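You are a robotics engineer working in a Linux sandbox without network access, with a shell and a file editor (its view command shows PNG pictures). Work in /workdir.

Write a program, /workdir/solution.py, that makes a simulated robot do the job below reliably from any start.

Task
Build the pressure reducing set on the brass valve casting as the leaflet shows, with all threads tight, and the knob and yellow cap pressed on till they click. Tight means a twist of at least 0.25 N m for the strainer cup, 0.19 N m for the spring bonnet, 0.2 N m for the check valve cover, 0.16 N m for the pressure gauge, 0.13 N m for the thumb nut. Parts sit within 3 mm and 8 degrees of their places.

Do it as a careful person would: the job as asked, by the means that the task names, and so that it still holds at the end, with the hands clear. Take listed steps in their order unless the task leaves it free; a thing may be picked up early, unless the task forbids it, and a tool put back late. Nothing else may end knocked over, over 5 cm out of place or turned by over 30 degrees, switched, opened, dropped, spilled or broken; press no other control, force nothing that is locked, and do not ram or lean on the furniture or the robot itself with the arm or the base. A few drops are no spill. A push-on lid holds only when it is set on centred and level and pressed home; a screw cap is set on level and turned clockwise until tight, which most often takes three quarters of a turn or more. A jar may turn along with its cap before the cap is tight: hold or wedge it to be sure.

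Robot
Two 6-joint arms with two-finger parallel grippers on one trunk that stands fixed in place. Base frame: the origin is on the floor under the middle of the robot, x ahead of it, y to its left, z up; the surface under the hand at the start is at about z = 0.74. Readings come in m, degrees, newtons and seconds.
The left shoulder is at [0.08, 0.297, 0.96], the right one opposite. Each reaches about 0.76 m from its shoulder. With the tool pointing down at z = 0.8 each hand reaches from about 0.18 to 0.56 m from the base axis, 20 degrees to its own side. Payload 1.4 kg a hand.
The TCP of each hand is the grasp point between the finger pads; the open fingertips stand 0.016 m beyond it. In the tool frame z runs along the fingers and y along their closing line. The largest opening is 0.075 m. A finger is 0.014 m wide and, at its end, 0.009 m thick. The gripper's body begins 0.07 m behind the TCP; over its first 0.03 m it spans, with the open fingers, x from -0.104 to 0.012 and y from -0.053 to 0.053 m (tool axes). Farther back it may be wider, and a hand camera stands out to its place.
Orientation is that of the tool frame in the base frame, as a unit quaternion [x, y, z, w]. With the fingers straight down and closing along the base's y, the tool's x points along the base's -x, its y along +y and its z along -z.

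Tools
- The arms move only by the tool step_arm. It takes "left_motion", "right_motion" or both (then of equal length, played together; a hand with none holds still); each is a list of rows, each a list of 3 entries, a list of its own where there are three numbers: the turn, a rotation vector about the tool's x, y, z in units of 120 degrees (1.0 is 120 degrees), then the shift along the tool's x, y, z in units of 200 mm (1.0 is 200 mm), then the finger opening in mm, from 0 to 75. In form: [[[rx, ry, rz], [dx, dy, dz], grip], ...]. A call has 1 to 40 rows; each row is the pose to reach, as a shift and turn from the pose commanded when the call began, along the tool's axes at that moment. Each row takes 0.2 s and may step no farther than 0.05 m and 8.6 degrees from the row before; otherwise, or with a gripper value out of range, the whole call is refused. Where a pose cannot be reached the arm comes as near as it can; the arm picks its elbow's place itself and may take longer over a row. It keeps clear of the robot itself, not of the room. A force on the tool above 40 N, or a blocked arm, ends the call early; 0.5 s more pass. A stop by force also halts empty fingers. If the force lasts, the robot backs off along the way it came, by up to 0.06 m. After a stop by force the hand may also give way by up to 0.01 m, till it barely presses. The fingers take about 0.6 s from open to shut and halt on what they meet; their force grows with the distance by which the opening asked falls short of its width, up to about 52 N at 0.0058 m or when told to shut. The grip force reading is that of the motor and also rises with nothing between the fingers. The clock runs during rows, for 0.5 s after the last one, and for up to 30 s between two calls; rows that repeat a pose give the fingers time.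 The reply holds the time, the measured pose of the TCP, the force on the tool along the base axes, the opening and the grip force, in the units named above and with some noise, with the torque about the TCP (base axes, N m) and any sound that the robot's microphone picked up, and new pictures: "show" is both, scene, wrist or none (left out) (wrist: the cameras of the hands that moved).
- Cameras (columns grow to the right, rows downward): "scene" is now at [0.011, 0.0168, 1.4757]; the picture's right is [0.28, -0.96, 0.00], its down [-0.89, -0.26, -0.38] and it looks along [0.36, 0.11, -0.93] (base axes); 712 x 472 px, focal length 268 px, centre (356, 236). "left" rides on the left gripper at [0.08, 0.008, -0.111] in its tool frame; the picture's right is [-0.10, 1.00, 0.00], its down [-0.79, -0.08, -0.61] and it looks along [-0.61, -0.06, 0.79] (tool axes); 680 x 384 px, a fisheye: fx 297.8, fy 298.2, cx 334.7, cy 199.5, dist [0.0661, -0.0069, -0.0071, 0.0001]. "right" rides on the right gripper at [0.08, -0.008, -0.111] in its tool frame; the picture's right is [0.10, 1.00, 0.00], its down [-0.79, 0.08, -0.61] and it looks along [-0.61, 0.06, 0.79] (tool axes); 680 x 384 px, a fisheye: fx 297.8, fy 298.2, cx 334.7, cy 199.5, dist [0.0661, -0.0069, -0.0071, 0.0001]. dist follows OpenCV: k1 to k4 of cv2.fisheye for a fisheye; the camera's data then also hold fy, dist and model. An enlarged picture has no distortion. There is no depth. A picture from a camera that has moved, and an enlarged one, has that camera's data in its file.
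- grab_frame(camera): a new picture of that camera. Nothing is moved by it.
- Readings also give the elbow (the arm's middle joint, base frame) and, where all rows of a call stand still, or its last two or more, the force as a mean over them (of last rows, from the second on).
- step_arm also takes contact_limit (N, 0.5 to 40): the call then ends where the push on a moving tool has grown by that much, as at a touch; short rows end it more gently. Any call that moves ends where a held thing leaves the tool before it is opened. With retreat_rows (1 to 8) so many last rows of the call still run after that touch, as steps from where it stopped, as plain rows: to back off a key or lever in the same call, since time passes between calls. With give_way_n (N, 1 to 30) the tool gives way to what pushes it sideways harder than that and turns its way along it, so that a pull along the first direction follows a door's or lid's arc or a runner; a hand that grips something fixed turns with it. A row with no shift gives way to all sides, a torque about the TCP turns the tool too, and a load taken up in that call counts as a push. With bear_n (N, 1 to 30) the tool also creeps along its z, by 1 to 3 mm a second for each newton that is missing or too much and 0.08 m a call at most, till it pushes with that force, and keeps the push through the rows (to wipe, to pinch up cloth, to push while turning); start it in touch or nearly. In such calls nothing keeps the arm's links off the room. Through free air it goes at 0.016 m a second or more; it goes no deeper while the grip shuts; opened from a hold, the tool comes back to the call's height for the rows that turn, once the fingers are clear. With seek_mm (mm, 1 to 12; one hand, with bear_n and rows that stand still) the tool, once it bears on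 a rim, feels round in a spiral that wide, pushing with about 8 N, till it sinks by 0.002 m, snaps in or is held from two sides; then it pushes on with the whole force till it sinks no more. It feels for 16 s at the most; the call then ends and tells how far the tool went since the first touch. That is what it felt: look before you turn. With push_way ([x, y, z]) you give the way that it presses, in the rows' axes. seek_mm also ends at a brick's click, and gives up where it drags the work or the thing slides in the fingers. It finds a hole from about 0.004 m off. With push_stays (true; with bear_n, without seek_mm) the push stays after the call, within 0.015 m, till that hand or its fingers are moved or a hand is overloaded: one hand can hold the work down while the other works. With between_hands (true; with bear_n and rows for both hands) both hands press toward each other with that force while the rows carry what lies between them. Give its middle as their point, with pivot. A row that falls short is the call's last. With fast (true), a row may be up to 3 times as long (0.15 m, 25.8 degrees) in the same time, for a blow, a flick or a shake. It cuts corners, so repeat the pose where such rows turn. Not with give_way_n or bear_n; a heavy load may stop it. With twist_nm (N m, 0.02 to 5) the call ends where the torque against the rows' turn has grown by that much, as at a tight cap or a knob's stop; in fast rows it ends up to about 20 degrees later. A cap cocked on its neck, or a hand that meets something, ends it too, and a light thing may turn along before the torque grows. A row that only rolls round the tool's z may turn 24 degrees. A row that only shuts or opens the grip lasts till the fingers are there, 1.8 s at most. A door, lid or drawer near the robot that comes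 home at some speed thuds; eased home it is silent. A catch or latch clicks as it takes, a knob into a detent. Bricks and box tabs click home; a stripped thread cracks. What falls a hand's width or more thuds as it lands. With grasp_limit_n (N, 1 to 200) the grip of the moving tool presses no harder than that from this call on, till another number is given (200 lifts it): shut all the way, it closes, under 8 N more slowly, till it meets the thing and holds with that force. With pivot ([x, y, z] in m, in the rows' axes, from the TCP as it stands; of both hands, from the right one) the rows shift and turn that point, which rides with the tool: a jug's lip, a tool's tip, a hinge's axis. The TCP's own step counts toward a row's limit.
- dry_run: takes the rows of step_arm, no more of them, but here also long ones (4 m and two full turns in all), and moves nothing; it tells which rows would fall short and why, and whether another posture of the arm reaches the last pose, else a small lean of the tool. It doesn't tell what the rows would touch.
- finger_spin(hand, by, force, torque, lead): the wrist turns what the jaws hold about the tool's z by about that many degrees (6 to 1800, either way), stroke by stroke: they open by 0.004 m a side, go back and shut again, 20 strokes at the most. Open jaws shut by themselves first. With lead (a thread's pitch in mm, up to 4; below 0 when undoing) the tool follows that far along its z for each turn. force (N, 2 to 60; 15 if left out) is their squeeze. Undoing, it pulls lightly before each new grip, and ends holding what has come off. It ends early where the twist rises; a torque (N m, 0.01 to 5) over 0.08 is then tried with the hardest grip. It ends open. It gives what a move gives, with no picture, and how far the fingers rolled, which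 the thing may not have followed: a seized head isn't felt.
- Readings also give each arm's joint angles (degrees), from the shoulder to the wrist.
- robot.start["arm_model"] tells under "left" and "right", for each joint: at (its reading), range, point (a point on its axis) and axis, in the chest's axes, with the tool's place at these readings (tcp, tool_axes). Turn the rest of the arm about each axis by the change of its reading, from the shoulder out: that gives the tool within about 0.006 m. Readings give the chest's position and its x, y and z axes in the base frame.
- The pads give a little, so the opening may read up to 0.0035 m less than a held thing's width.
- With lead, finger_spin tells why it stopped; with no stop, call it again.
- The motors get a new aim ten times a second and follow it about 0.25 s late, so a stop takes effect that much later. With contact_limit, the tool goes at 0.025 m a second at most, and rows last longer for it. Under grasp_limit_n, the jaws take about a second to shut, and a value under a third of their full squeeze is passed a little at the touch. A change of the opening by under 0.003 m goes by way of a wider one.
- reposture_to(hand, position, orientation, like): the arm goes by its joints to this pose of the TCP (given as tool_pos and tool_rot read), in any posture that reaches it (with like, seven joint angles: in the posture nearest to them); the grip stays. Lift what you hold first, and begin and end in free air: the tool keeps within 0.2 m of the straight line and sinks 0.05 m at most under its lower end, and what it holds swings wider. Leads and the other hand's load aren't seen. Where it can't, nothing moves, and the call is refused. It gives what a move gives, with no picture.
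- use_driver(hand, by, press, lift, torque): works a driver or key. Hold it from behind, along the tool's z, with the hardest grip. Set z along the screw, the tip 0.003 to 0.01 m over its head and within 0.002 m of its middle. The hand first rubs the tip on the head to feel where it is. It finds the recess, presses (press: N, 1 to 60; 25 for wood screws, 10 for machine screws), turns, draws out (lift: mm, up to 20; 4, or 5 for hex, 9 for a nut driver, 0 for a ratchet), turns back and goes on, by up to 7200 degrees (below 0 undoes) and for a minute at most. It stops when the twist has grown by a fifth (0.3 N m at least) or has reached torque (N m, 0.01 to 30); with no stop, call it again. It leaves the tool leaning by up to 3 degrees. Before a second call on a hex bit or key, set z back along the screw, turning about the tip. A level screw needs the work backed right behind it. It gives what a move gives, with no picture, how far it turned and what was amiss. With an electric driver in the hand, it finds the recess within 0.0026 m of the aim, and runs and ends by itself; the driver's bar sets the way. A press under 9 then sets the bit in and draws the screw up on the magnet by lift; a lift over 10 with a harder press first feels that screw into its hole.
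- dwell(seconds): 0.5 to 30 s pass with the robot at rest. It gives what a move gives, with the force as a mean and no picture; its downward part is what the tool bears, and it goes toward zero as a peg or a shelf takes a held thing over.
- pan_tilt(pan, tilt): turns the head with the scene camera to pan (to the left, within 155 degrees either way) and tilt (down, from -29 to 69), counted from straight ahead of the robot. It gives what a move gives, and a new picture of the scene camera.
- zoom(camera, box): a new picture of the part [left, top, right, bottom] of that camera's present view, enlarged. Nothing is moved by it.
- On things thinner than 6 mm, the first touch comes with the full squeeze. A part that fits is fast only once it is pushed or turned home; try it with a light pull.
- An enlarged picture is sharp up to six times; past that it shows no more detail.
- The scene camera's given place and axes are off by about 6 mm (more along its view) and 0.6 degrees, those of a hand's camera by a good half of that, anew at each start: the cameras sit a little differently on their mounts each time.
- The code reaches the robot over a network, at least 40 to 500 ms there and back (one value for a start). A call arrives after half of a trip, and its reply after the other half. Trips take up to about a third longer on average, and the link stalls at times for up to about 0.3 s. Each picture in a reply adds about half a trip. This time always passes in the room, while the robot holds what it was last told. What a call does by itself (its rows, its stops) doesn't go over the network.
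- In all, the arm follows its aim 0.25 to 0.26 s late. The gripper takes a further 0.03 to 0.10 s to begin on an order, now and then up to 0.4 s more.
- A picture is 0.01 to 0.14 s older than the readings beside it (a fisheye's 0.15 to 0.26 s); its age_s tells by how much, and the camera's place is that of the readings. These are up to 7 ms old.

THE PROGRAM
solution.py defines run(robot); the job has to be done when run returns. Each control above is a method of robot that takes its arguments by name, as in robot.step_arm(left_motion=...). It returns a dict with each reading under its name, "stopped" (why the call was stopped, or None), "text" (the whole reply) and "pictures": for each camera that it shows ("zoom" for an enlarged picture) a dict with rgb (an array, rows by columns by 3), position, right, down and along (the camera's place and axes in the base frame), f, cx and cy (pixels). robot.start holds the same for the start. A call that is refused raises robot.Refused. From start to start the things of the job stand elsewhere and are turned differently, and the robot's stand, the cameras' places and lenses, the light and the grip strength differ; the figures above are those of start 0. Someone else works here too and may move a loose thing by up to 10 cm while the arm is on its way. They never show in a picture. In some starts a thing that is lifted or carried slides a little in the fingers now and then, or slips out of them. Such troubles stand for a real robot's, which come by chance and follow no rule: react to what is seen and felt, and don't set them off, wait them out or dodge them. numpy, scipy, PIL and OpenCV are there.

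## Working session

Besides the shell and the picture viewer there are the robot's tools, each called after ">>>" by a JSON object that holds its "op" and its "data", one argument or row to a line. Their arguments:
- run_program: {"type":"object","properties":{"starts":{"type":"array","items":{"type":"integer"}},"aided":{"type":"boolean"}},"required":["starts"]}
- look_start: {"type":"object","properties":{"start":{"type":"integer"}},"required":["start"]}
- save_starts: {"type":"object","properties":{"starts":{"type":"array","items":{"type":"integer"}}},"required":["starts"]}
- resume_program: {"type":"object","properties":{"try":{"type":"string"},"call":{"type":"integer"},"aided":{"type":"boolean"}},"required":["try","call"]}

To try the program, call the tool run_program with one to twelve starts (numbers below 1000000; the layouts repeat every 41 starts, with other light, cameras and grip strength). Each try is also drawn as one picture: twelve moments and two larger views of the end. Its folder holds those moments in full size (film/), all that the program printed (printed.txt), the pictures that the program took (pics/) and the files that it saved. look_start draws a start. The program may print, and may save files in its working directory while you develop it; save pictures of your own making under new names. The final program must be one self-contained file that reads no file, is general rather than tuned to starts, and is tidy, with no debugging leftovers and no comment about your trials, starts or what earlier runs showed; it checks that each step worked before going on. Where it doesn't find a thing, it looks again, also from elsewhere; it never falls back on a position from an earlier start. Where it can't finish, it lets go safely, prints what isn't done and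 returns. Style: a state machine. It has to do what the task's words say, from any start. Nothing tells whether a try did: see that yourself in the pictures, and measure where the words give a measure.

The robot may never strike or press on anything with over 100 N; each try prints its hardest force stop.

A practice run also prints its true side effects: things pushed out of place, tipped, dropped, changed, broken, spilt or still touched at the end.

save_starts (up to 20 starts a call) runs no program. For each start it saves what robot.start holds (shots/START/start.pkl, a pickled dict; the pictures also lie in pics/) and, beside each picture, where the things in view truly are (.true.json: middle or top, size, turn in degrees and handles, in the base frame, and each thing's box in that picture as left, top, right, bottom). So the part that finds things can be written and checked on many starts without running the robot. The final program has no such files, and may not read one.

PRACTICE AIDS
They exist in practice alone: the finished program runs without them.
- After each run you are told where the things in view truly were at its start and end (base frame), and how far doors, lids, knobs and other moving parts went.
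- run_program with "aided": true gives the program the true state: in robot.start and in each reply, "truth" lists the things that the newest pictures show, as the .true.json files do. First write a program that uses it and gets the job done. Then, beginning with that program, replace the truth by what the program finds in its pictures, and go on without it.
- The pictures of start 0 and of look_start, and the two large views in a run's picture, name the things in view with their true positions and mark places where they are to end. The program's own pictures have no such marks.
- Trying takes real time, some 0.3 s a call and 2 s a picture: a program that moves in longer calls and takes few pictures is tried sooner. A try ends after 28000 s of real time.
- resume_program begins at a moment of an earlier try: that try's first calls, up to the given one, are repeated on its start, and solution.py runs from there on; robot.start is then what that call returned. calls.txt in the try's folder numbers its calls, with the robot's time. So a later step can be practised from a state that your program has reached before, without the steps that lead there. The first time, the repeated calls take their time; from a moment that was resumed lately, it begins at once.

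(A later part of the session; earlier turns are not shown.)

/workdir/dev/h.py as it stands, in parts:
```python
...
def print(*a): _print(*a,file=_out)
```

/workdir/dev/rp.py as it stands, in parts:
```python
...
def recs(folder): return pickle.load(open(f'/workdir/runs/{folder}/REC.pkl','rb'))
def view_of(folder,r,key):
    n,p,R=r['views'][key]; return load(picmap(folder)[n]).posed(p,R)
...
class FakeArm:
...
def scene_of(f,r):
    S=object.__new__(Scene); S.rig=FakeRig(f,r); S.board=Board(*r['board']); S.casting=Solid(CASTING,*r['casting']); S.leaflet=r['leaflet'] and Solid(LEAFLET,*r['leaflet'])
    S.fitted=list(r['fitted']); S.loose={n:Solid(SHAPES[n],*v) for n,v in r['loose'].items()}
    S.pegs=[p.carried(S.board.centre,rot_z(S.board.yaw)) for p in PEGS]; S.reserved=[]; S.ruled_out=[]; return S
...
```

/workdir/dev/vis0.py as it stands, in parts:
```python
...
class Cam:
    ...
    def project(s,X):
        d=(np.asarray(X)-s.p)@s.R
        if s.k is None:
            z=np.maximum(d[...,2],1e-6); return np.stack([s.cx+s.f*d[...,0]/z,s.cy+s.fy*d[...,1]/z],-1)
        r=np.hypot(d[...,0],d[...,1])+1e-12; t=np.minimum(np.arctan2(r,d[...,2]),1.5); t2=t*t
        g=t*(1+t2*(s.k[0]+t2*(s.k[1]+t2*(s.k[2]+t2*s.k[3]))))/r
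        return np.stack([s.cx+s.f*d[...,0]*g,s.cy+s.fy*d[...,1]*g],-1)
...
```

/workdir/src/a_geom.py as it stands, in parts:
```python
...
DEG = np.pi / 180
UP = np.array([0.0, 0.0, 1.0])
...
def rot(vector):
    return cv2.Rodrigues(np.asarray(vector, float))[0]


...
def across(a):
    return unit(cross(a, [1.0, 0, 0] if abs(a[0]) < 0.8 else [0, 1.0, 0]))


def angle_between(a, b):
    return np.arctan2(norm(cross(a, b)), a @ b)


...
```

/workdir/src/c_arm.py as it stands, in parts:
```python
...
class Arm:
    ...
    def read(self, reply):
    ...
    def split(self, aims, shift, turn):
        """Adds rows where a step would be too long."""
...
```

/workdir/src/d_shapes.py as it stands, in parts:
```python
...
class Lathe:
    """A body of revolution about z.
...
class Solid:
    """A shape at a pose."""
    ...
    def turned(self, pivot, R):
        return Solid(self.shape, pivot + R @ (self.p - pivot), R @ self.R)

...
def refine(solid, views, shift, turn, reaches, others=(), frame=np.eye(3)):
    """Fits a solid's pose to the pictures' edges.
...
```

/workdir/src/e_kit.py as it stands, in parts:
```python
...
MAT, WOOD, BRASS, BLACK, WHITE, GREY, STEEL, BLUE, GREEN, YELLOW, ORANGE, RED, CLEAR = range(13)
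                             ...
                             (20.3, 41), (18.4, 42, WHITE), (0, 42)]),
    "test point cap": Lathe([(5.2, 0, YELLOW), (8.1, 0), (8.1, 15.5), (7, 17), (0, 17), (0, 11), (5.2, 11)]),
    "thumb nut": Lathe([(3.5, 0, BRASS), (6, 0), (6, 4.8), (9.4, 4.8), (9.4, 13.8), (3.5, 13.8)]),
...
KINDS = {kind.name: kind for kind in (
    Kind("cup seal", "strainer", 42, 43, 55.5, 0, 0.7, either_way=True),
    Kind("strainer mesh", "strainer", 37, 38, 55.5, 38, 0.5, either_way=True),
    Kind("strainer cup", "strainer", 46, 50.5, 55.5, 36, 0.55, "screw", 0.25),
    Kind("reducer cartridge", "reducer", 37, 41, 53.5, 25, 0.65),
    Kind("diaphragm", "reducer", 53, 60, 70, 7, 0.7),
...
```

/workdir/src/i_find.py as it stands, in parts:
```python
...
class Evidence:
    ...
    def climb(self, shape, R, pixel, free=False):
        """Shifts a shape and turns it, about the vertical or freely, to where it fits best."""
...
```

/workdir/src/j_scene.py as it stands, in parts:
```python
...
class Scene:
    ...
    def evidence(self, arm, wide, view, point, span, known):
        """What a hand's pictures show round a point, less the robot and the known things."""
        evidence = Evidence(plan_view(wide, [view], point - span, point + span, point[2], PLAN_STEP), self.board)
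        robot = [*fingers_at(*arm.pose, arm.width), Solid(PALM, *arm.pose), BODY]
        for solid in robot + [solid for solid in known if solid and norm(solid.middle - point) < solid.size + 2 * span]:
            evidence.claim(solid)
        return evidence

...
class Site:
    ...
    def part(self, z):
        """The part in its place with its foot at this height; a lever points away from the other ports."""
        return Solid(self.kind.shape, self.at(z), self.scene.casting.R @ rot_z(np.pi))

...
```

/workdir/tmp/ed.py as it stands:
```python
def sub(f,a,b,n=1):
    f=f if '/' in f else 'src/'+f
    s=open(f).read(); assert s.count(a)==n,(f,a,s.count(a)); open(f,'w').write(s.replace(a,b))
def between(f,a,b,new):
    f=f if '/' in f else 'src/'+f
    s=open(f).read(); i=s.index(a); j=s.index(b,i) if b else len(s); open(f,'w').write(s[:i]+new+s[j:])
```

```bash
cd /workdir; cp -r src tmp/src_027; cat dev/u1.py; python3 - <<'E'
exec(open('tmp/ed.py').read())
sub('e_kit.py','''Lathe([(5.2, 0, YELLOW), (8.1, 0), (8.1, 15.5), (7, 17), (0, 17), (0, 11), (5.2, 11)]),''','''Lathe([(5.9, 0, YELLOW), (7.6, 0), (8.1, 0.6), (8.1, 15.5), (7, 17), (0, 17), (0, 11),
                             (4.85, 11), (4.85, 1.2)]),''')
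E
cat > tmp/a.py <<'E'
exec(open('/workdir/dev/rp.py').read())
k=KINDS[sys.argv[1]]
for f in sorted(glob.glob('/workdir/runs/027_*')):
    f=f.split('/')[-1]
    for r in recs(f):
        if r['tag']=='look' and r['kind']==k.name:
            S=scene_of(f,r); S.loose[k.name]=part=Solid(k.shape,*r['loose'].get(k.name,r['was'])); arm=FakeArm(r['hand'],*r['arms'][r['hand']])
            wide,view=view_of(f,r,'wide'),view_of(f,r,'zoom'); E=S.evidence(arm,wide,view,part.middle,0.07,[])
            flip=part.turned(part.middle,rot(np.pi*across(part.axis))); out=[]
            for s in (part,flip):
                e=E.climb(k.shape,s.R,E.view.project(s.middle)); sh=refine(e.solid,[view],[.003,.003,.0002],0,(2,1.5,1,.6))[1]; out.append(f'{e.score:5.0f} col {e.colour:.2f} out {e.outline:.2f} sh {sh:.2f}')
            print(f[4:],r['n'],'tilt',round(angle_between(part.axis,UP)/DEG),r['truth'].get(k.name,{}).get('tilt'),' | '.join(out))
E
python3 tmp/a.py 'test point cap'; python3 tmp/a.py 'check valve cover' | head -30
```

```text
"""replays all look_at calls of some runs"""
exec(open('/workdir/dev/rp.py').read())
Q=[]
for _n in ('confirm','search'):
    def w(f):
        def g(self,*a,**k): r=f(self,*a,**k); Q.append(r); return r
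        return g
    setattr(Evidence,_n,w(getattr(Evidence,_n)))
for f in sys.argv[1:]:
    out=[]
    for r in recs(f):
        if r['tag']!='look': continue
        S=scene_of(f,r); k=KINDS[r['kind']]; old=S.loose.get(k.name); S.loose[k.name]=Solid(k.shape,*r['was']); Q.clear()
        arm=FakeArm(r['hand'],*r['arms'][r['hand']]); new=S.look_at(arm,k); q=max(Q[:2],key=lambda s:s.quality)
        d=new and old and norm(new.middle-old.middle)*1000
        if not new or not old or d>0.7 or q.quality<0.35 or q.shown<0.75: out.append(f"n{r['n']} {k.name} q{q.quality:.2f} c{q.colour:.2f} o{q.outline:.2f} s{q.shown:.2f} old {bool(old)} new {bool(new)} d {d and round(d,1)}")
    print(f,*out,sep='\n   ',flush=True)
start11 1169 tilt 0 0   627 col 0.94 out 0.64 sh 0.83 |   611 col 0.94 out 0.39 sh 0.54
start12 1039 tilt 0 0   672 col 1.17 out 0.61 sh 0.83 |   669 col 1.16 out 0.39 sh 0.53
start13 1157 tilt 0 0   711 col 1.30 out 0.61 sh 0.87 |   721 col 1.27 out 0.41 sh 0.53
start13 1180 tilt 0 0   764 col 1.34 out 0.69 sh 0.83 |   749 col 1.27 out 0.43 sh 0.56
start16 925 tilt 0 0   692 col 1.16 out 0.65 sh 0.86 |   659 col 1.13 out 0.38 sh 0.51
start16 949 tilt 0 0   624 col 0.85 out 0.67 sh 0.84 |   591 col 0.77 out 0.42 sh 0.51
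start2 1017 tilt 0 0   682 col 0.94 out 0.73 sh 0.88 |   652 col 0.99 out 0.42 sh 0.53
start3 1168 tilt 0 0     0 col 0.00 out 0.00 sh 0.00 |     0 col 0.00 out 0.00 sh 0.00
start3 1174 tilt 0 0   450 col 0.48 out 0.56 sh 0.75 |   395 col 0.50 out 0.29 sh 0.42
start3 1200 tilt 0 0   609 col 0.80 out 0.67 sh 0.84 |   562 col 0.75 out 0.39 sh 0.53
start4 1245 tilt 0 0   755 col 1.18 out 0.75 sh 0.85 |   707 col 1.12 out 0.44 sh 0.51
start5 1436 tilt 0 0   674 col 1.16 out 0.64 sh 0.87 |   662 col 1.12 out 0.39 sh 0.49
start5 1466 tilt 0 0   692 col 1.00 out 0.72 sh 0.86 |   646 col 0.92 out 0.43 sh 0.52
start6 1093 tilt 0 0   757 col 1.25 out 0.72 sh 0.85 |   736 col 1.21 out 0.44 sh 0.53
start6 1119 tilt 0 0   746 col 1.05 out 0.79 sh 0.88 |   670 col 0.96 out 0.45 sh 0.52
start8 1177 tilt 90 90   661 col 1.34 out 0.32 sh 0.45 |   717 col 1.36 out 0.53 sh 0.73
start8 1204 tilt 91 89   635 col 0.90 out 0.69 sh 0.71 |   703 col 0.87 out 0.51 sh 0.71
start8 1235 tilt 0 180   734 col 1.20 out 0.73 sh 0.72 |   910 col 1.14 out 0.66 sh 0.81
start8 1363 tilt 0 180   674 col 1.02 out 0.68 sh 0.74 |   829 col 0.98 out 0.61 sh 0.81
start8 1490 tilt 0 180   687 col 1.08 out 0.68 sh 0.71 |   787 col 1.05 out 0.55 sh 0.79
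start8 1620 tilt 0 180   694 col 1.06 out 0.70 sh 0.71 |   829 col 1.03 out 0.60 sh 0.80
start9 1314 tilt 0 0   761 col 1.22 out 0.74 sh 0.87 |   732 col 1.15 out 0.46 sh 0.55
start11 1001 tilt 0 0   -88 col -0.10 out -0.01 sh 0.20 |  -405 col -0.26 out -0.16 sh 0.16
start11 1009 tilt 0 0  1066 col 0.53 out 0.37 sh 0.69 |   543 col 0.44 out 0.07 sh 0.36
start11 1041 tilt 0 0  1455 col 0.75 out 0.49 sh 0.79 |   792 col 0.69 out 0.07 sh 0.37
start12 880 tilt 0 0  1328 col 0.86 out 0.36 sh 0.78 |   687 col 0.60 out 0.06 sh 0.37
start12 907 tilt 0 0  1594 col 0.97 out 0.46 sh 0.80 |   809 col 0.70 out 0.07 sh 0.36
start13 1016 tilt 0 0  1509 col 0.93 out 0.42 sh 0.75 |   768 col 0.72 out 0.04 sh 0.37
start13 1042 tilt 0 0  1622 col 0.96 out 0.48 sh 0.76 |   747 col 0.70 out 0.03 sh 0.35
start16 811 tilt 0 0  1464 col 1.00 out 0.35 sh 0.79 |   868 col 0.74 out 0.09 sh 0.39
start2 840 tilt 0 0  1518 col 1.00 out 0.39 sh 0.78 |   844 col 0.78 out 0.05 sh 0.37
start3 1010 tilt 0 0  1543 col 0.81 out 0.51 sh 0.73 |   825 col 0.69 out 0.09 sh 0.35
start3 1033 tilt 0 0  1404 col 0.77 out 0.46 sh 0.82 |   761 col 0.66 out 0.07 sh 0.41
start4 1042 tilt 3 0  1581 col 1.14 out 0.32 sh 0.76 |  1123 col 1.02 out 0.05 sh 0.45
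start4 1047 tilt 1 0  1618 col 1.13 out 0.38 sh 0.78 |   958 col 0.93 out 0.02 sh 0.44
start5 1226 tilt 0 0  1562 col 1.03 out 0.40 sh 0.80 |   887 col 0.82 out 0.05 sh 0.35
start5 1250 tilt 0 0  1509 col 1.00 out 0.38 sh 0.82 |   791 col 0.79 out 0.00 sh 0.39
start6 933 tilt 29 28  1081 col 0.41 out 0.46 sh 0.56 |   411 col 0.21 out 0.15 sh 0.32
start6 961 tilt 0 0  1538 col 0.97 out 0.42 sh 0.78 |   782 col 0.71 out 0.05 sh 0.35
start7 1149 tilt 0 0  1521 col 0.94 out 0.42 sh 0.77 |   705 col 0.67 out 0.03 sh 0.36
start8 965 tilt 0 0 -2001 col -1.50 out -0.33 sh 0.01 | -2175 col -1.50 out -0.36 sh 0.01
start8 990 tilt 0 0  1527 col 1.16 out 0.30 sh 0.82 |   971 col 1.00 out -0.01 sh 0.42
start9 915 tilt 105 102   765 col 0.78 out 0.11 sh 0.53 |   251 col 0.48 out -0.07 sh 0.39
start9 921 tilt 105 102   706 col 0.76 out 0.11 sh 0.42 |    74 col 0.44 out -0.16 sh 0.37
start9 969 tilt 105 102   750 col 0.82 out 0.08 sh 0.51 |   328 col 0.57 out -0.05 sh 0.40
start9 975 tilt 105 102   698 col 0.74 out 0.11 sh 0.50 |   108 col 0.39 out -0.11 sh 0.33
start9 1022 tilt 103 102  1599 col 1.00 out 0.32 sh 0.60 |   848 col 0.83 out 0.03 sh 0.45
start9 1060 tilt 103 104  1735 col 1.13 out 0.40 sh 0.70 |   989 col 0.98 out -0.00 sh 0.34
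start9 1068 tilt 102 104  1658 col 1.11 out 0.30 sh 0.64 |   838 col 0.87 out 0.02 sh 0.41
start9 1100 tilt 104 104  1817 col 1.19 out 0.42 sh 0.70 |  1053 col 1.01 out 0.01 sh 0.39
start9 1108 tilt 102 104  1675 col 1.14 out 0.30 sh 0.64 |   792 col 0.87 out -0.01 sh 0.41
start9 1145 tilt 103 104  1753 col 1.15 out 0.41 sh 0.71 |   994 col 0.99 out -0.01 sh 0.39
```

```bash
cd /workdir && wc -l src/*.py && cat build.py && cat src/k_hands.py
```

```text
   257 src/a_geom.py
   208 src/b_bench.py
   325 src/c_arm.py
   254 src/d_shapes.py
   138 src/e_kit.py
    44 src/f_hand.py
   245 src/g_plan.py
    87 src/h_rig.py
   353 src/i_find.py
   266 src/j_scene.py
   344 src/k_hands.py
   230 src/l_fit.py
   147 src/m_job.py
  2898 total
"""build.py [dev files...]: src/* (+ dev additions) -> solution.py"""
import glob,sys
parts=sorted(glob.glob('/workdir/src/[a-z]_*.py'))+sys.argv[1:]
open('/workdir/solution.py','w').write(''.join(open(f).read() for f in parts))
compile(open('/workdir/solution.py').read(),'solution.py','exec')


# ---------------------------------------------------------------- taking and putting down

class Handling:
    """Carries parts about the bench; the part in a hand is kept in that hand's tool frame."""

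    def __init__(self, rig, scene):
        self.rig, self.scene, self.right = rig, scene, rig.arms["right"]
        self.arm = self.kind = self.held = self.taken = None
        self.width, self.quarters, self.spurned = 0.0, 0, []

    # ---- moving

    def carried(self):
        return self.held.carried(*self.arm.pose)

    def holds(self, arm):
        return self.held is not None and arm is self.arm

    def bulk(self, arm):
        cloud = gripper_cloud(0, int(max(arm.width, arm.grip) / 5 + 1) * 5)[::3]
        return np.r_[cloud, self.held.skin(4 * MM)[0]] if self.holds(arm) else cloud

    def travel(self, arm, p, R, grip=None):
        """Rises, crosses above everything in the way, and comes down to a pose."""
        terrain, cloud, (start_p, start_R) = self.scene.terrain(), self.bulk(arm), arm.pose
        level = min(start_p[2], p[2])
        for _ in range(5):
            first = arm.solve_near(at_height(start_p, max(start_p[2], level)), start_R)
            last = arm.solve_near(at_height(p, max(p[2], level)), R)
            crossing = np.linspace(first, last, int(np.abs(last - first).max() / (6 * DEG)) + 2)
            poses = [arm.model.pose(q, arm.play) for q in crossing]
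            need = terrain.overlap(placed(cloud, *map(np.array, zip(*poses))), 16 * MM)
            if need.max() < 0:
                break
            level = max(pose[0][2] + lift for pose, lift in zip(poses, need) if lift >= 0) + 4 * MM
        path = [arm.solve_near(at_height(start_p, z), start_R) for z in np.arange(start_p[2], level, 0.025)[1:]]
        path += [first, last] if level > start_p[2] else [last]
        self.follow(arm, path, fast=True, grip=grip)
        if level > p[2]:
            heights = np.linspace(level, p[2], int((level - p[2]) / 0.03) + 2)[1:]
            self.follow(arm, [arm.solve_near(at_height(p, z), R) for z in heights])

    def follow(self, arm, path, **options):
        """Follows a path through free air."""
        reply = arm.play_path(path, **options)
        if "left the tool" in (reply["stopped"] or ""):
            arm.rest()
            self.check_hold(arm)
            reply = arm.play_path(path[np.argmin(norm(np.array(path) - arm.q)):], **options)
        self.check_hold(arm)
        if reply["stopped"]:
            raise Trouble(f"the {arm.hand} arm was stopped: {reply['stopped']}")
        if np.abs(arm.q - path[-1]).max() > 9 * DEG:
            raise Trouble(f"the {arm.hand} arm fell short")

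    def lost(self):
        return self.held is not None and self.arm.width < 4

    def check_hold(self, arm):
        if arm is self.arm and self.lost():
            self.held = None
            raise Trouble(f"the {self.kind.name} slipped out of the fingers")

    def shift(self, arm, p, R, step=0.02):
        self.follow(arm, arm.line(p, R, step))

    def rise(self, arm, by, **options):
        p, R = arm.pose
        self.follow(arm, [arm.solve_near(p + UP * z, R) for z in np.linspace(0, by, int(by / 0.012) + 3)[1:]], **options)

    def retire(self, hand):
        arm = self.rig.arms[hand]
        if norm(arm.pose[0] - HOME[hand]) > 0.03:
            self.travel(arm, HOME[hand], tool_turn(0))

    def make_way(self, hand, point):
        """Sends the other arm home if it is near where this hand is going."""
        other = "left" if hand == "right" else "right"
        there = self.rig.arms[other].pose[0]
        if norm((there - point)[:2]) < 0.36 or there[1] * SIDE[other] < 0.15:
            self.retire(other)

    def reachable(self, stances):
        """Those of the stances that the arm reaches, clear of the robot's own body, and that have not failed."""
        refused = list(self.spurned)
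        for stance in stances:
            arm, p, R = stance.arm, stance.p, stance.R
            if any(other.arm is arm and norm(p - other.p) < 0.03 and norm(rotvec(R @ other.R.T)) < 14 * DEG
                   for other in refused):
                continue
            try:
                postures = [arm.solve_near(p + UP * 0.07, R), arm.solve(p + UP * 0.01, R), arm.solve(p, R)]
            except Trouble:
                continue
            if p[0] < NEAR_BODY:
                self.make_way(arm.hand, p)
            if p[0] < NEAR_BODY and arm.blocked(postures).any():
                refused.append(stance)
            else:
                yield stance

    # ---- looking

    def survey(self):
        """Looks over the bench with the head, and with the hands for any part that the head does not see."""
        for hand in SIDE:
            self.retire(hand)
        self.scene.survey(*self.rig.head_views())

    def search(self):
        """Looks for the missing parts with the hands' cameras, first where the robot hides the bench."""
        board = self.scene.board
        for x, y in itertools.product(np.arange(-0.15, 0.31, 0.15), np.arange(0.25, -0.6, -0.16)):
            if not self.scene.missing():
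                break
            self.scene.ruled_out.clear()
            point = at_height(board.to_world([x, y, 0]), BOARD_Z)
            hand = "left" if point[1] > 0 else "right"
            arm, R = self.rig.arms[hand], tool_turn(90 * DEG * SIDE[hand] * np.sign(abs(point[1]) - 0.3))
            self.make_way(hand, point)
            self.travel(arm, np.array([np.clip(point[0], 0.3, 0.45), point[1], 0.93]), R, grip=OPEN)
            self.scene.look_round(arm, point)

    def look_from_aside(self, arm, kind):
        """Looks for a part from higher up, with nothing in the line of sight."""
        target, terrain = self.scene.loose[kind.name].middle + UP * 5 * MM, self.scene.terrain(kind.name)
        p, turns = np.array([max(target[0], 0.27), target[1], 0.9]), [tool_turn(yaw * DEG) for yaw in range(0, 360, 15)]
        options = [(strain(arm, p, R) + 9 * blocked_view(terrain, arm, p, R, target)
                    + terrain.crowding(placed(gripper_cloud(0, 75), p, R))
                    + abs(arm.camera.posed(p + R @ arm.mount_p, R @ arm.mount_R).project(target)[1] - 120) / 40,
                    Stance(arm, p, R, 0, OPEN)) for R in turns]
        stance = next(self.reachable(best_first(options)), None)
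        if stance:
            self.travel(arm, stance.p, stance.R, grip=stance.opening)
        found = stance and self.scene.look_at(arm, kind)
        if not found:
            self.scene.ruled_out.append(self.scene.loose.pop(kind.name))
            raise Trouble(f"the {kind.name} is not where it was seen")
        return found

    def look_at_held(self):
        """Finds how the part lies in the fingers; tells how well the picture bears that out."""
        arm, (p, R) = self.arm, self.arm.pose
        taken, fingers, fits = self.taken.carried(p, R), fingers_at(p, R, arm.width), []
        view = self.rig.hand_zoom(arm.hand, taken.middle, taken.size + 10 * MM)
        for slide, tilt in ((0, 0), (3, 0), (0, 8), (0, -8), (6, 0), (3, 16), (3, -16), (10, 0)):
            guess = self.taken.carried(p + R[:, 2] * slide * MM, R @ rot([0, tilt * DEG, 0]))
            fits.append(refine(guess, [view], np.array([2, 0.3, 1.5]) * MM, [0.01, 0.06, 0.01],
                               (3, 2, 1, 0.6, 0.4), fingers, R))
            if fits[-1][1] > 0.45:
                break
        part, share = max(fits, key=lambda fit: fit[1] + 0.05 * (fit is fits[0]))
        sight, sunk = part.middle - view.p, (part.middle - taken.middle) @ R[:, 2]
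        drift = sight / (sight @ R[:, 2]) * np.clip(sunk, -2 * MM, 1.5 * MM)
        self.held = Solid(part.shape, part.p - drift, part.R).relative(p, R)
        return share

    # ---- planning

    def final_grasp(self, kind):
        """A grasp by which the right hand can fit the part, if there is one as it stands."""
        part = self.scene.loose[kind.name]
        if part.axis[2] < np.cos(6 * DEG):
            return None
        grasps = best_first(GraspSearch(kind, part, self.scene.terrain(kind.name)).at_lean([self.right], 0.0), 7)
        if not kind.round:
            hold = Site(self.scene, kind).best_hold()
            grasps = (grasp for grasp in grasps if (grasp.R @ hold.R)[:, 0] @ part.R[:, 0] > 0)
        return next(self.reachable(grasps), None)

    def plan_transfer(self, kind, terrain):
        """A grasp that leaves the part better to take: more upright, freer or nearer.

        Gives the grasp and how many quarter turns from upright the part is then to rest, or None.
        """
        part = self.scene.loose[kind.name]
        search, spots = GraspSearch(kind, part, terrain), self.scene.free_spots(terrain)
        for quarters in range(round(angle_between(part.axis, UP) / (np.pi / 2)) + 1):
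            grasps, hopeless = search.for_turning(self.rig.arms.values(), quarters), set()
            for grasp in self.reachable(g for g in grasps if (g.arm, g.lean) not in hopeless):
                held = part.relative(grasp.p, grasp.R)
                if next(best_first(places(kind, grasp.arm, held, grasp.width, quarters, terrain, spots)), None):
                    return grasp, quarters
                hopeless.add((grasp.arm, grasp.lean))
        return None

    def best_place(self):
        """Where to put down the part in the hand, so that it is good to take from there."""
        kind, terrain = self.kind, self.scene.terrain()
        hold = None if kind.round else Site(self.scene, kind).best_hold()

        def afterwards(p, R):
            return np.minimum(strain(self.right, p - R @ hold.R.T @ hold.p, R @ hold.R.T), 10) if hold else 0

        options = self.reachable(best_first(places(kind, self.arm, self.held, self.width, self.quarters, terrain,
                                                   self.scene.free_spots(terrain), afterwards)))
        if not self.quarters:
            return next(options, None)
        best, least = None, np.inf
        for place in itertools.islice(itertools.takewhile(lambda place: place.cost + 8 < least, options), 40):
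            part = self.scene.settled(kind, self.held.carried(place.p, place.R), self.quarters)
            grasp = next(GraspSearch(kind, part, terrain).for_turning(self.rig.arms.values(), self.quarters - 1), None)
            cost = place.cost + (grasp.cost if grasp else 40)
            if cost < least:
                best, least = place, cost
        return best

    # ---- doing

    def pick(self, kind, grasp):
        """Takes a part; gives False where it lies so otherwise than thought that a new plan is needed."""
        arm, part = grasp.arm, self.scene.loose[kind.name]
        hover = grasp.p + UP * (self.clearance(part, grasp.p) + 22 * MM), grasp.R
        self.make_way(arm.hand, grasp.p)
        self.spurned.append(grasp)
        self.travel(arm, *hover, grip=grasp.opening)
        self.spurned.pop()
        found = self.scene.look_at(arm, kind)
        if not found:
            found = self.look_from_aside(arm, kind)
            self.travel(arm, *hover, grip=grasp.opening)
            self.rig.hand_view(arm.hand)
        if kind.round:
            found = Solid(found.shape, found.p, rot_between(part.axis, found.axis) @ part.R)
        if norm(found.middle - part.middle) > 7 * MM or norm(rotvec(found.R @ part.R.T)) > 12 * DEG:
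            return False
        p, R = found.at(part.local(grasp.p)), found.R @ part.R.T @ grasp.R
        self.spurned.append(grasp)
        self.close_on(kind, found, Stance(arm, p, R, grasp.width, grasp.opening))
        self.spurned.pop()
        del self.scene.loose[kind.name]
        self.follow(arm, [arm.solve_near(p + UP * z, R) for z in (0.008, 0.018, 0.03)])
        return True

    @staticmethod
    def clearance(part, p):
        """How far the hand must rise from a point for its fingertips to clear a part."""
        return max(part.skin(3 * MM)[0][:, 2].max() + FINGERTIP - p[2], 0)

    def close_on(self, kind, part, grasp):
        """Comes down from just above a part and grips it."""
        arm, p, R, above = grasp.arm, grasp.p, grasp.R, self.clearance(part, grasp.p)
        arm.creep(arm.solve_near(p + UP * (above + 6 * MM), R))
        if above > 8 * MM:
            self.shift(arm, p + UP * 6 * MM, R, 0.012)
        arm.approach(p + UP * 2.5 * MM, R, (1, 1, 2.5))
        arm.approach(p, R, (2, 2, 1.5))
        if norm(arm.pose[0] - p) > 5 * MM:
            raise Trouble(f"the fingers did not get down to the {kind.name}")
        arm.relax()
        arm.stay(grip=0)
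        if not -4.5 < arm.width - grasp.width < 3:
            arm.stay(grip=max(grasp.opening, arm.width + 6))
            raise Trouble(f"the fingers did not close on the {kind.name} as they should")
        self.arm, self.kind, self.width, self.quarters = arm, kind, grasp.width, 0
        self.held = self.taken = part.relative(*arm.pose)
        self.held.p[1] -= self.held.at(part.local(p))[1]

    def pivoted(self):
        """Whether a part held aslant is seen to have turned in the fingers."""
        was = self.held
        if abs(was.axis[0]) > 0.17 and self.look_at_held() > 0.4 and angle_between(was.axis, self.held.axis) > 6 * DEG:
            return True
        self.held = was
        return False

    def put_down(self):
        arm, kind = self.arm, self.kind
        for again in (False, True):
            place = self.best_place()
            if not place:
                raise Trouble(f"no place was found for the {kind.name}")
            self.make_way(arm.hand, place.p)
            self.spurned.append(place)
            self.travel(arm, place.p + UP * 0.025, place.R)
            self.spurned.pop()
            self.rig.hand_view(arm.hand)
            if again or not self.pivoted():
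                break
        self.shift(arm, place.p + UP * 5 * MM, place.R)
        arm.move(place.p - UP * 5 * MM, place.R, step=0.004, contact_limit=5)
        self.check_hold(arm)
        part = self.carried()
        self.scene.loose[kind.name] = self.scene.settled(kind, part, self.quarters)
        self.release(place.opening, part.skin(3 * MM)[0][:, 2].max())

    def release(self, opening, top):
        """Opens the fingers and lifts them clear of a height."""
        self.arm.stay(2, grip=opening)
        self.held = None
        self.rise(self.arm, max(top + FINGERTIP - self.arm.pose[0][2], 0) + 0.02)

    def hemming(self, kind):
        """The loose parts that stand where the gripper would take this one if it lay alone."""
        scene = self.scene
        others = {name: part for name, part in scene.loose.items() if name != kind.name}
        plan = self.plan_transfer(kind, Terrain(scene.floor, [scene.casting, *scene.built()]))
        if plan:
            cloud = placed(gripper_cloud(plan[0].width, plan[0].opening), plan[0].p, plan[0].R)
            for name in sorted(others, key=lambda name: others[name].distance(cloud).min()):
                if Terrain(np.float32(0), [others[name]]).overlap(cloud, 6 * MM) > 0:
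                    yield KINDS[name]

    def transfer(self, kind):
        """Moves a part to a better place; where others hem it in, moves one of them instead."""
        for moved in itertools.chain([kind], self.hemming(kind)):
            plan = self.plan_transfer(moved, self.scene.terrain(moved.name))
            if plan:
                if self.pick(moved, plan[0]):
                    self.quarters = plan[1]
                    self.put_down()
                return
        self.spurned.clear()
        raise Trouble(f"no way was found to take the {kind.name}")

    def slide_casting(self, shift):
        """Takes the bare casting by its middle boss and slides it over the mat."""
        arm, scene, terrain = self.right, self.scene, self.scene.terrain()
        boss = np.array([PORTS["reducer"] * MM, 0, 38 * MM + FINGERTIP])
        p, R = scene.casting.at(boss), scene.casting.R @ np.array([tool_turn(yaw * DEG) for yaw in range(0, 360, 10)])
        costs = strain(arm, p, R) + strain(arm, p + shift, R) + 12 * np.abs(R[:, :, 1] @ scene.casting.R[:, 0])
        costs += [terrain.crowding(placed(gripper_cloud(62, 62), p, turn)) for turn in R]
        grasp = next(self.reachable(best_first((cost, Stance(arm, p, turn, 48, 62)) for cost, turn in zip(costs, R))), None)
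        if not grasp:
            raise Trouble("no way was found to take the casting")
        self.make_way("right", p)
        self.travel(arm, p + UP * 0.055, grasp.R, grip=grasp.opening)
        scene.look_at_casting(arm, self.rig.hand_view("right")[0], p, [])
        start, pull = scene.casting.at(boss), np.zeros(3)
        self.shift(arm, start, grasp.R, 0.012)
        arm.stay(grip=0)
        for _ in range(14):
            gap = (start + shift - arm.pose[0]) * [1, 1, 0]
            if gap @ unit(shift) < 3 * MM or norm(pull) > norm(shift) + 0.05:
                break
            pull += unit(gap) * min(0.7 * norm(gap), 0.012)
            if arm.play_path([arm.solve_near(start + pull, grasp.R)])["stopped"]:
                break
        arm.relax()
        arm.stay(2, grip=grasp.opening + 6)
        scene.casting = Solid(CASTING, scene.casting.p + (arm.pose[0] - start) * [1, 1, 0], scene.casting.R)
        self.rise(arm, 0.06)
```

```bash
cd /workdir && cat src/l_fit.py src/m_job.py
```

```text
# ---------------------------------------------------------------- fitting parts to the casting

class Fitting:
    """Sets a part in its place with the right hand, and makes it fast."""

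    def __init__(self, hands, kind):
        self.hands, self.rig, self.scene, self.arm, self.kind = hands, hands.rig, hands.scene, hands.right, kind
        self.site = self.R = self.offset = self.yaw = self.on = self.back = None
        self.arrived = self.engaged = self.fast = False
        self.screwed = 0.0

    def plan(self, held, width):
        self.site = Site(self.scene, self.kind)
        self.hands.make_way("right", self.site.at(0))
        cost, self.yaw, self.on, self.back = self.site.plan(held, width)
        if not np.isfinite(cost):
            raise Trouble(f"there is no room to fit the {self.kind.name}")
        self.R, self.offset = self.site.turn_for(held, self.yaw), held.p

    def within_reach(self):
        """Cuts the tool's turns down to what the arm reaches; tells whether enough is left."""
        def reaches(turn):
            return all(self.arm.reaches(*self.pose(z, turn), 0.5 * DEG) for z in (self.kind.seat, self.kind.start))

        self.on, self.back = ([0.0, *itertools.takewhile(reaches, np.linspace(0, end, int(abs(end) / 0.04) + 1))][-1]
                              for end in (self.on, self.back))
        return self.back - self.on > 24 * DEG if self.kind.fix == "screw" else self.arm.reaches(
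            *self.pose(self.kind.start), 0.3 * DEG)

    def pose(self, z, turn=0.0):
        """The tool's pose with the part's foot at this height."""
        R = rot_z(turn) @ self.R
        return self.site.at(z) - R @ self.offset, R

    def foot(self):
        p, R = self.arm.pose
        return (p + R @ self.offset)[2] - TABLE_Z

    def look(self):
        """Finds the hand, the part in it and the port anew."""
        hands = self.hands
        wide = self.rig.hand_view("right")[0]
        if hands.look_at_held() < 0.15:
            raise Trouble(f"the {self.kind.name} does not lie right in the fingers")
        self.scene.look_at_casting(self.arm, wide, self.site.at(self.kind.mouth), [hands.carried()])
        self.R, self.offset = self.site.turn_for(hands.held, self.yaw), hands.held.p

    def run(self):
        """Fits the part that is in the hand."""
        self.plan(self.hands.held, self.hands.width)
        for _ in range(5):
            self.hands.travel(self.arm, *self.pose(self.site.top + 16 * MM))
            self.arrived, aimed = True, self.pose(0)[0]
            self.look()
            if norm(self.pose(0)[0] - aimed) > 10 * MM or not self.within_reach():
                self.plan(self.hands.held, self.hands.width)
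            elif self.enter() and self.fasten():
                return self.let_go()
            else:
                self.withdraw()
        raise Trouble(f"the {self.kind.name} did not go in")

    def withdraw(self):
        self.screwed, self.engaged, self.fast = 0.0, False, False
        self.arm.relax()
        self.hands.rise(self.arm, max(self.site.top + 16 * MM - self.foot(), 0))

    def retake(self, part):
        """Takes hold of a part that sits unfinished at its port, and fits it."""
        hands, kind, width = self.hands, self.kind, fitting_holds(self.kind)[1]
        p, R = self.pose(part.p[2] - TABLE_Z)
        hands.travel(self.arm, p + UP * (hands.clearance(part, p) + 15 * MM), R, grip=width + 10)
        self.rig.hand_view("right")
        hands.close_on(kind, part, Stance(self.arm, p, R, width, width + 10))
        self.scene.fitted.remove(kind.name)
        if kind.fix and (self.engaged or self.entered()) and self.fasten():
            return self.let_go()
        self.withdraw()
        return self.run()

    # ---- setting in

    def line_up(self, z, lead):
        """Comes down to just above a height, with the part over the port's middle."""
        for _ in range(3):
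            for above in np.arange(lead, 1.9 * MM, -2.5 * MM):
                self.arm.creep(self.arm.solve_near(*self.pose(z + above)))
            if norm((self.arm.pose[0] - self.pose(z)[0])[:2]) < 1.1 * MM:
                break

    def sink(self, z):
        """Lowers the part in stages too short to press hard; tells whether it got there."""
        while self.foot() > z + 2 * MM:
            was = self.foot()
            goal = max(z - 1 * MM, was - 9 * MM)
            self.arm.move(*self.pose(goal), step=0.003)
            if was - self.foot() < 0.45 * (was - goal):
                return False
        return True

    def entered(self):
        self.hands.check_hold(self.arm)
        return self.foot() < self.kind.start + min(0.4 * (self.kind.mouth - self.kind.start), 3 * MM)

    def enter(self):
        kind, top = self.kind, self.site.top
        self.arm.clicked = False
        self.line_up(top, 9.5 * MM)
        if top > kind.mouth + 10 * MM and self.sink(kind.mouth + 10 * MM):
            self.line_up(kind.mouth, 7 * MM)
        self.sink(kind.start)
        if not self.entered():
            self.arm.stay(3, bear_n=8, seek_mm=8)
        return self.entered() or self.arm.clicked or (kind.fix == "screw" and self.foot() < kind.mouth - 2.5 * MM)

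    def let_go(self):
        kind, arm = self.kind, self.arm
        arm.relax()
        if not kind.fix and self.foot() < kind.start - 2 * MM:
            p, R = arm.pose
            arm.creep(arm.solve_near(p + UP * (kind.start - self.foot()), R))
        self.scene.fitted.append(kind.name)
        self.hands.release(self.hands.width + 7, TABLE_Z + max(kind.start + kind.height, self.site.top))

    # ---- making fast

    def fasten(self):
        self.engaged = True
        self.fast = {"screw": self.screw, "click": self.press, None: lambda: True}[self.kind.fix]()
        return self.fast

    def press(self):
        for force in (9, 15, 22, 28):
            if not self.arm.clicked:
                self.arm.stay(6, bear_n=force)
        return self.arm.clicked

    def turned(self):
        turn = azimuth((self.arm.pose[1] @ self.R.T)[:, 0])
        middle = (self.on + self.back) / 2
        return middle + wrap(turn - middle)

    def stroke(self, last, z, step, **options):
        """Turns the tool about the port; gives the clockwise turn made and whether it was stopped."""
        first = self.turned()
        turns = np.linspace(first, last, int(abs(last - first) / step) + 2)[1:]
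        reply = self.arm.play_path([self.arm.solve(*self.pose(z, turn)) for turn in turns], **options)
        return first - self.turned(), bool(reply["stopped"])

    def regrip(self, turn, z):
        self.arm.stay(grip=self.hands.width + 8)
        self.stroke(turn, z, 16 * DEG, fast=True)
        self.arm.approach(*self.pose(z, turn), (1, 1, 2.5))
        self.arm.stay(grip=0)
        self.hands.check_hold(self.arm)

    def screw(self):
        """Turns the part down its thread and tightens it; undoes it again where it jams early."""
        kind, jams = self.kind, 0
        full = (kind.start - kind.seat) / kind.pitch * 2 * np.pi
        while self.screwed < full + 600 * DEG:
            z = max(kind.start - kind.pitch * self.screwed / (2 * np.pi), kind.seat)
            if self.turned() - self.on < 22 * DEG:
                self.regrip(self.back, z)
            left = full - 50 * DEG - self.screwed
            end = self.on if left < 15 * DEG else max(self.on, self.turned() - left)
            pace = dict(step=7.5 * DEG, twist_nm=0.24)
            if self.screwed < 90 * DEG:
                pace.update(bear_n=4)
            elif -150 * DEG < left < 15 * DEG:
                pace.update(step=2 * DEG, twist_nm=0.17, bear_n=60 * kind.torque)
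            made, stopped = self.stroke(end, z, **pace)
            self.screwed += made
            if stopped and left - made < 200 * DEG and self.tighten(z):
                return True
            jams = jams + 1 if made < 10 * DEG else 0
            if jams > 2:
                self.unscrew(self.screwed + 180 * DEG, z)
                return False
        raise Trouble(f"the {kind.name} turns without getting tight")

    def unscrew(self, angle, z):
        while angle > 0:
            if self.back - self.turned() < 22 * DEG:
                self.regrip(self.on, z)
            made = -self.stroke(self.back, z, 7.5 * DEG)[0]
            if made < 5 * DEG:
                raise Trouble(f"the {self.kind.name} is jammed")
            angle, z = angle - made, min(z + self.kind.pitch * made / (2 * np.pi), self.kind.start)

    def tighten(self, z):
        """Twists by small steps, bearing down so that the casting stays put, till the torque is there."""
        arm, torque, readings = self.arm, self.kind.torque, []
        if self.turned() - self.on < 25 * DEG:
            self.regrip(self.back, z)
        arm.stay(6, bear_n=90 * torque)
        while len(readings) < 22 and (len(readings) < 3 or np.mean(readings[-2:]) < torque + 0.25):
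            arm.twist(1.5 * DEG, bear_n=90 * torque)
            readings.append(arm.torque[2])
        arm.relax()
        return np.mean(readings[-3:]) > torque + 0.12

    # ---- checking

    def inspect(self, leeway=0.0):
        """With the empty hand above the port: the part as it is seen to sit there, or None."""
        arm, kind, site, scene = self.arm, self.kind, self.site, self.scene
        arm.stay(grip=OPEN)
        scene.look_at_casting(arm, self.rig.hand_view("right")[0], site.at(kind.mouth), [])
        view = self.rig.hand_zoom("right", site.part(kind.seat).middle, site.part(0).size + 15 * MM)
        others = [scene.casting, *scene.built(set(KINDS) - {kind.name}), *fingers_at(*arm.pose, arm.width)]
        fits = [refine(site.part(z), [view], np.array([0.4, 0.4, 2]) * MM, [0.03, 0.03, 0.05], (1.5, 1, 0.6), others)
                for z in np.arange(kind.seat, kind.mouth + 2 * MM, 3 * MM)]
        part, share = max(fits, key=lambda fit: fit[1] + 0.03 * (fit is fits[0]))
        return part if share > kind.plain - self.fast * (0.25 if kind.fix else leeway) else None

    def inspect_again(self):
        """Comes back to the port, and looks from another side."""
        self.plan(Site(self.scene, self.kind).best_hold(), fitting_holds(self.kind)[1])
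        self.within_reach()
        turn = np.clip(max(self.on, self.back, key=abs), -35 * DEG, 35 * DEG)
        above = self.hands.clearance(self.site.part(self.kind.mouth), self.pose(0)[0])
        self.hands.travel(self.arm, *self.pose(above + 15 * MM, turn), grip=OPEN)
        return self.inspect(0.1)

    def is_done(self, part):
        return (part is not None and (self.fast or not self.kind.fix)
                and part.p[2] - TABLE_Z < self.kind.seat + 4 * MM and angle_between(part.axis, UP) < 6 * DEG)


# ---------------------------------------------------------------- the job

class Job:
    """The state machine: each state does one step and gives the state that follows."""

    SETBACKS, HANDLINGS = 7, 14

    def __init__(self, robot):
        self.robot, self.rig = robot, Rig(robot)
        self.scene = self.hands = self.fitting = None
        self.todo, self.uncalibrated = list(KINDS.values()), list(SIDE)
        self.setbacks, self.handlings, self.slid = 0, 0, False

    def run(self):
        state = self.set_up
        while state:
            try:
                state = state()
            except (Trouble, self.robot.Refused) as trouble:
                state = self.after(state, trouble)
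        print("Not done: " + ", ".join(kind.name for kind in self.todo) if self.todo else "The set is built.")

    def after(self, state, trouble):
        print(f"Setback in {state.__name__}: {trouble}")
        self.setbacks += 1
        if state == self.finish or self.setbacks > self.SETBACKS + 2:
            return None
        return self.finish if self.setbacks > self.SETBACKS else self.set_up if state == self.set_up else self.recover

    def set_up(self):
        views = self.rig.head_views()
        self.scene = Scene(self.rig)
        self.hands = Handling(self.rig, self.scene)
        self.scene.survey(*views)
        while self.uncalibrated:
            self.rig.calibrate(self.uncalibrated[0])
            del self.uncalibrated[0]
        self.hands.search()
        return self.choose

    def choose(self):
        if not self.todo:
            return self.finish
        if not self.scene.fitted and not self.slid and self.scene.casting_shift() is not None:
            return self.place_casting
        if self.todo[0].name in self.scene.fitted:
            return self.revisit
        return self.fetch if self.todo[0].name in self.scene.loose else self.find

    def place_casting(self):
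        scene, shift = self.scene, self.scene.casting_shift()
        scene.reserved = [Solid(CASTING, scene.casting.p + shift, scene.casting.R)]
        for name in scene.in_the_way(shift)[:1]:
            self.count_handling()
            self.hands.transfer(KINDS[name])
            return self.choose
        scene.reserved, self.slid = [], True
        self.hands.slide_casting(shift)
        self.hands.survey()
        return self.choose

    def find(self):
        self.hands.survey()
        self.hands.search()
        if self.todo[0] in self.scene.missing():
            raise Trouble(f"the {self.todo[0].name} was not found")
        return self.choose

    def count_handling(self):
        self.handlings += 1
        if self.handlings > self.HANDLINGS:
            raise Trouble(f"the {self.todo[0].name} was handled often, to no avail")

    def fetch(self):
        kind = self.todo[0]
        self.count_handling()
        grasp = self.hands.final_grasp(kind)
        if grasp:
            return self.fit if self.hands.pick(kind, grasp) else self.choose
        self.hands.transfer(kind)
        return self.choose

    def fit(self):
        self.fitting = Fitting(self.hands, self.todo[0])
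        self.fitting.run()
        return self.check

    def check(self):
        if not self.fitting.is_done(self.fitting.inspect()):
            raise Trouble(f"the {self.todo[0].name} is not seen to be in its place")
        return self.advance

    def revisit(self):
        """Looks at a part that may have been left at its port, and deals with what is found."""
        self.count_handling()
        part = self.fitting.inspect_again()
        if self.fitting.is_done(part):
            return self.advance
        if part:
            self.fitting.retake(part)
            return self.check
        self.scene.fitted.remove(self.todo[0].name)
        self.fitting = None
        return self.find

    def advance(self):
        del self.todo[0]
        self.hands.spurned.clear()
        self.scene.ruled_out.clear()
        self.fitting, self.setbacks, self.handlings = None, 0, 0
        return self.choose

    def make_safe(self):
        """Leaves both hands empty and raised."""
        hands, fitting = self.hands, self.fitting
        if hands.lost():
            hands.held = None
        if hands.held and fitting and fitting.engaged:
            fitting.let_go()
        for arm in self.rig.arms.values():
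            if arm.pose[0][2] < 0.92:
                arm.relax()
                if not hands.holds(arm) and arm.grip < arm.width:
                    arm.stay(grip=arm.width + 8)
                hands.rise(arm, 0.93 - arm.pose[0][2])
        if hands.held:
            self.fitting = None
            hands.put_down()

    def recover(self):
        """Gets clear; a part that left the fingers over its port is looked for there first."""
        self.make_safe()
        if self.fitting and self.fitting.arrived and self.fitting.kind in self.scene.missing():
            self.scene.fitted.append(self.fitting.kind.name)
        return self.find

    def finish(self):
        if self.hands and self.scene.casting:
            self.make_safe()
            for hand in SIDE:
                self.hands.retire(hand)


def run(robot):
    Job(robot).run()
```

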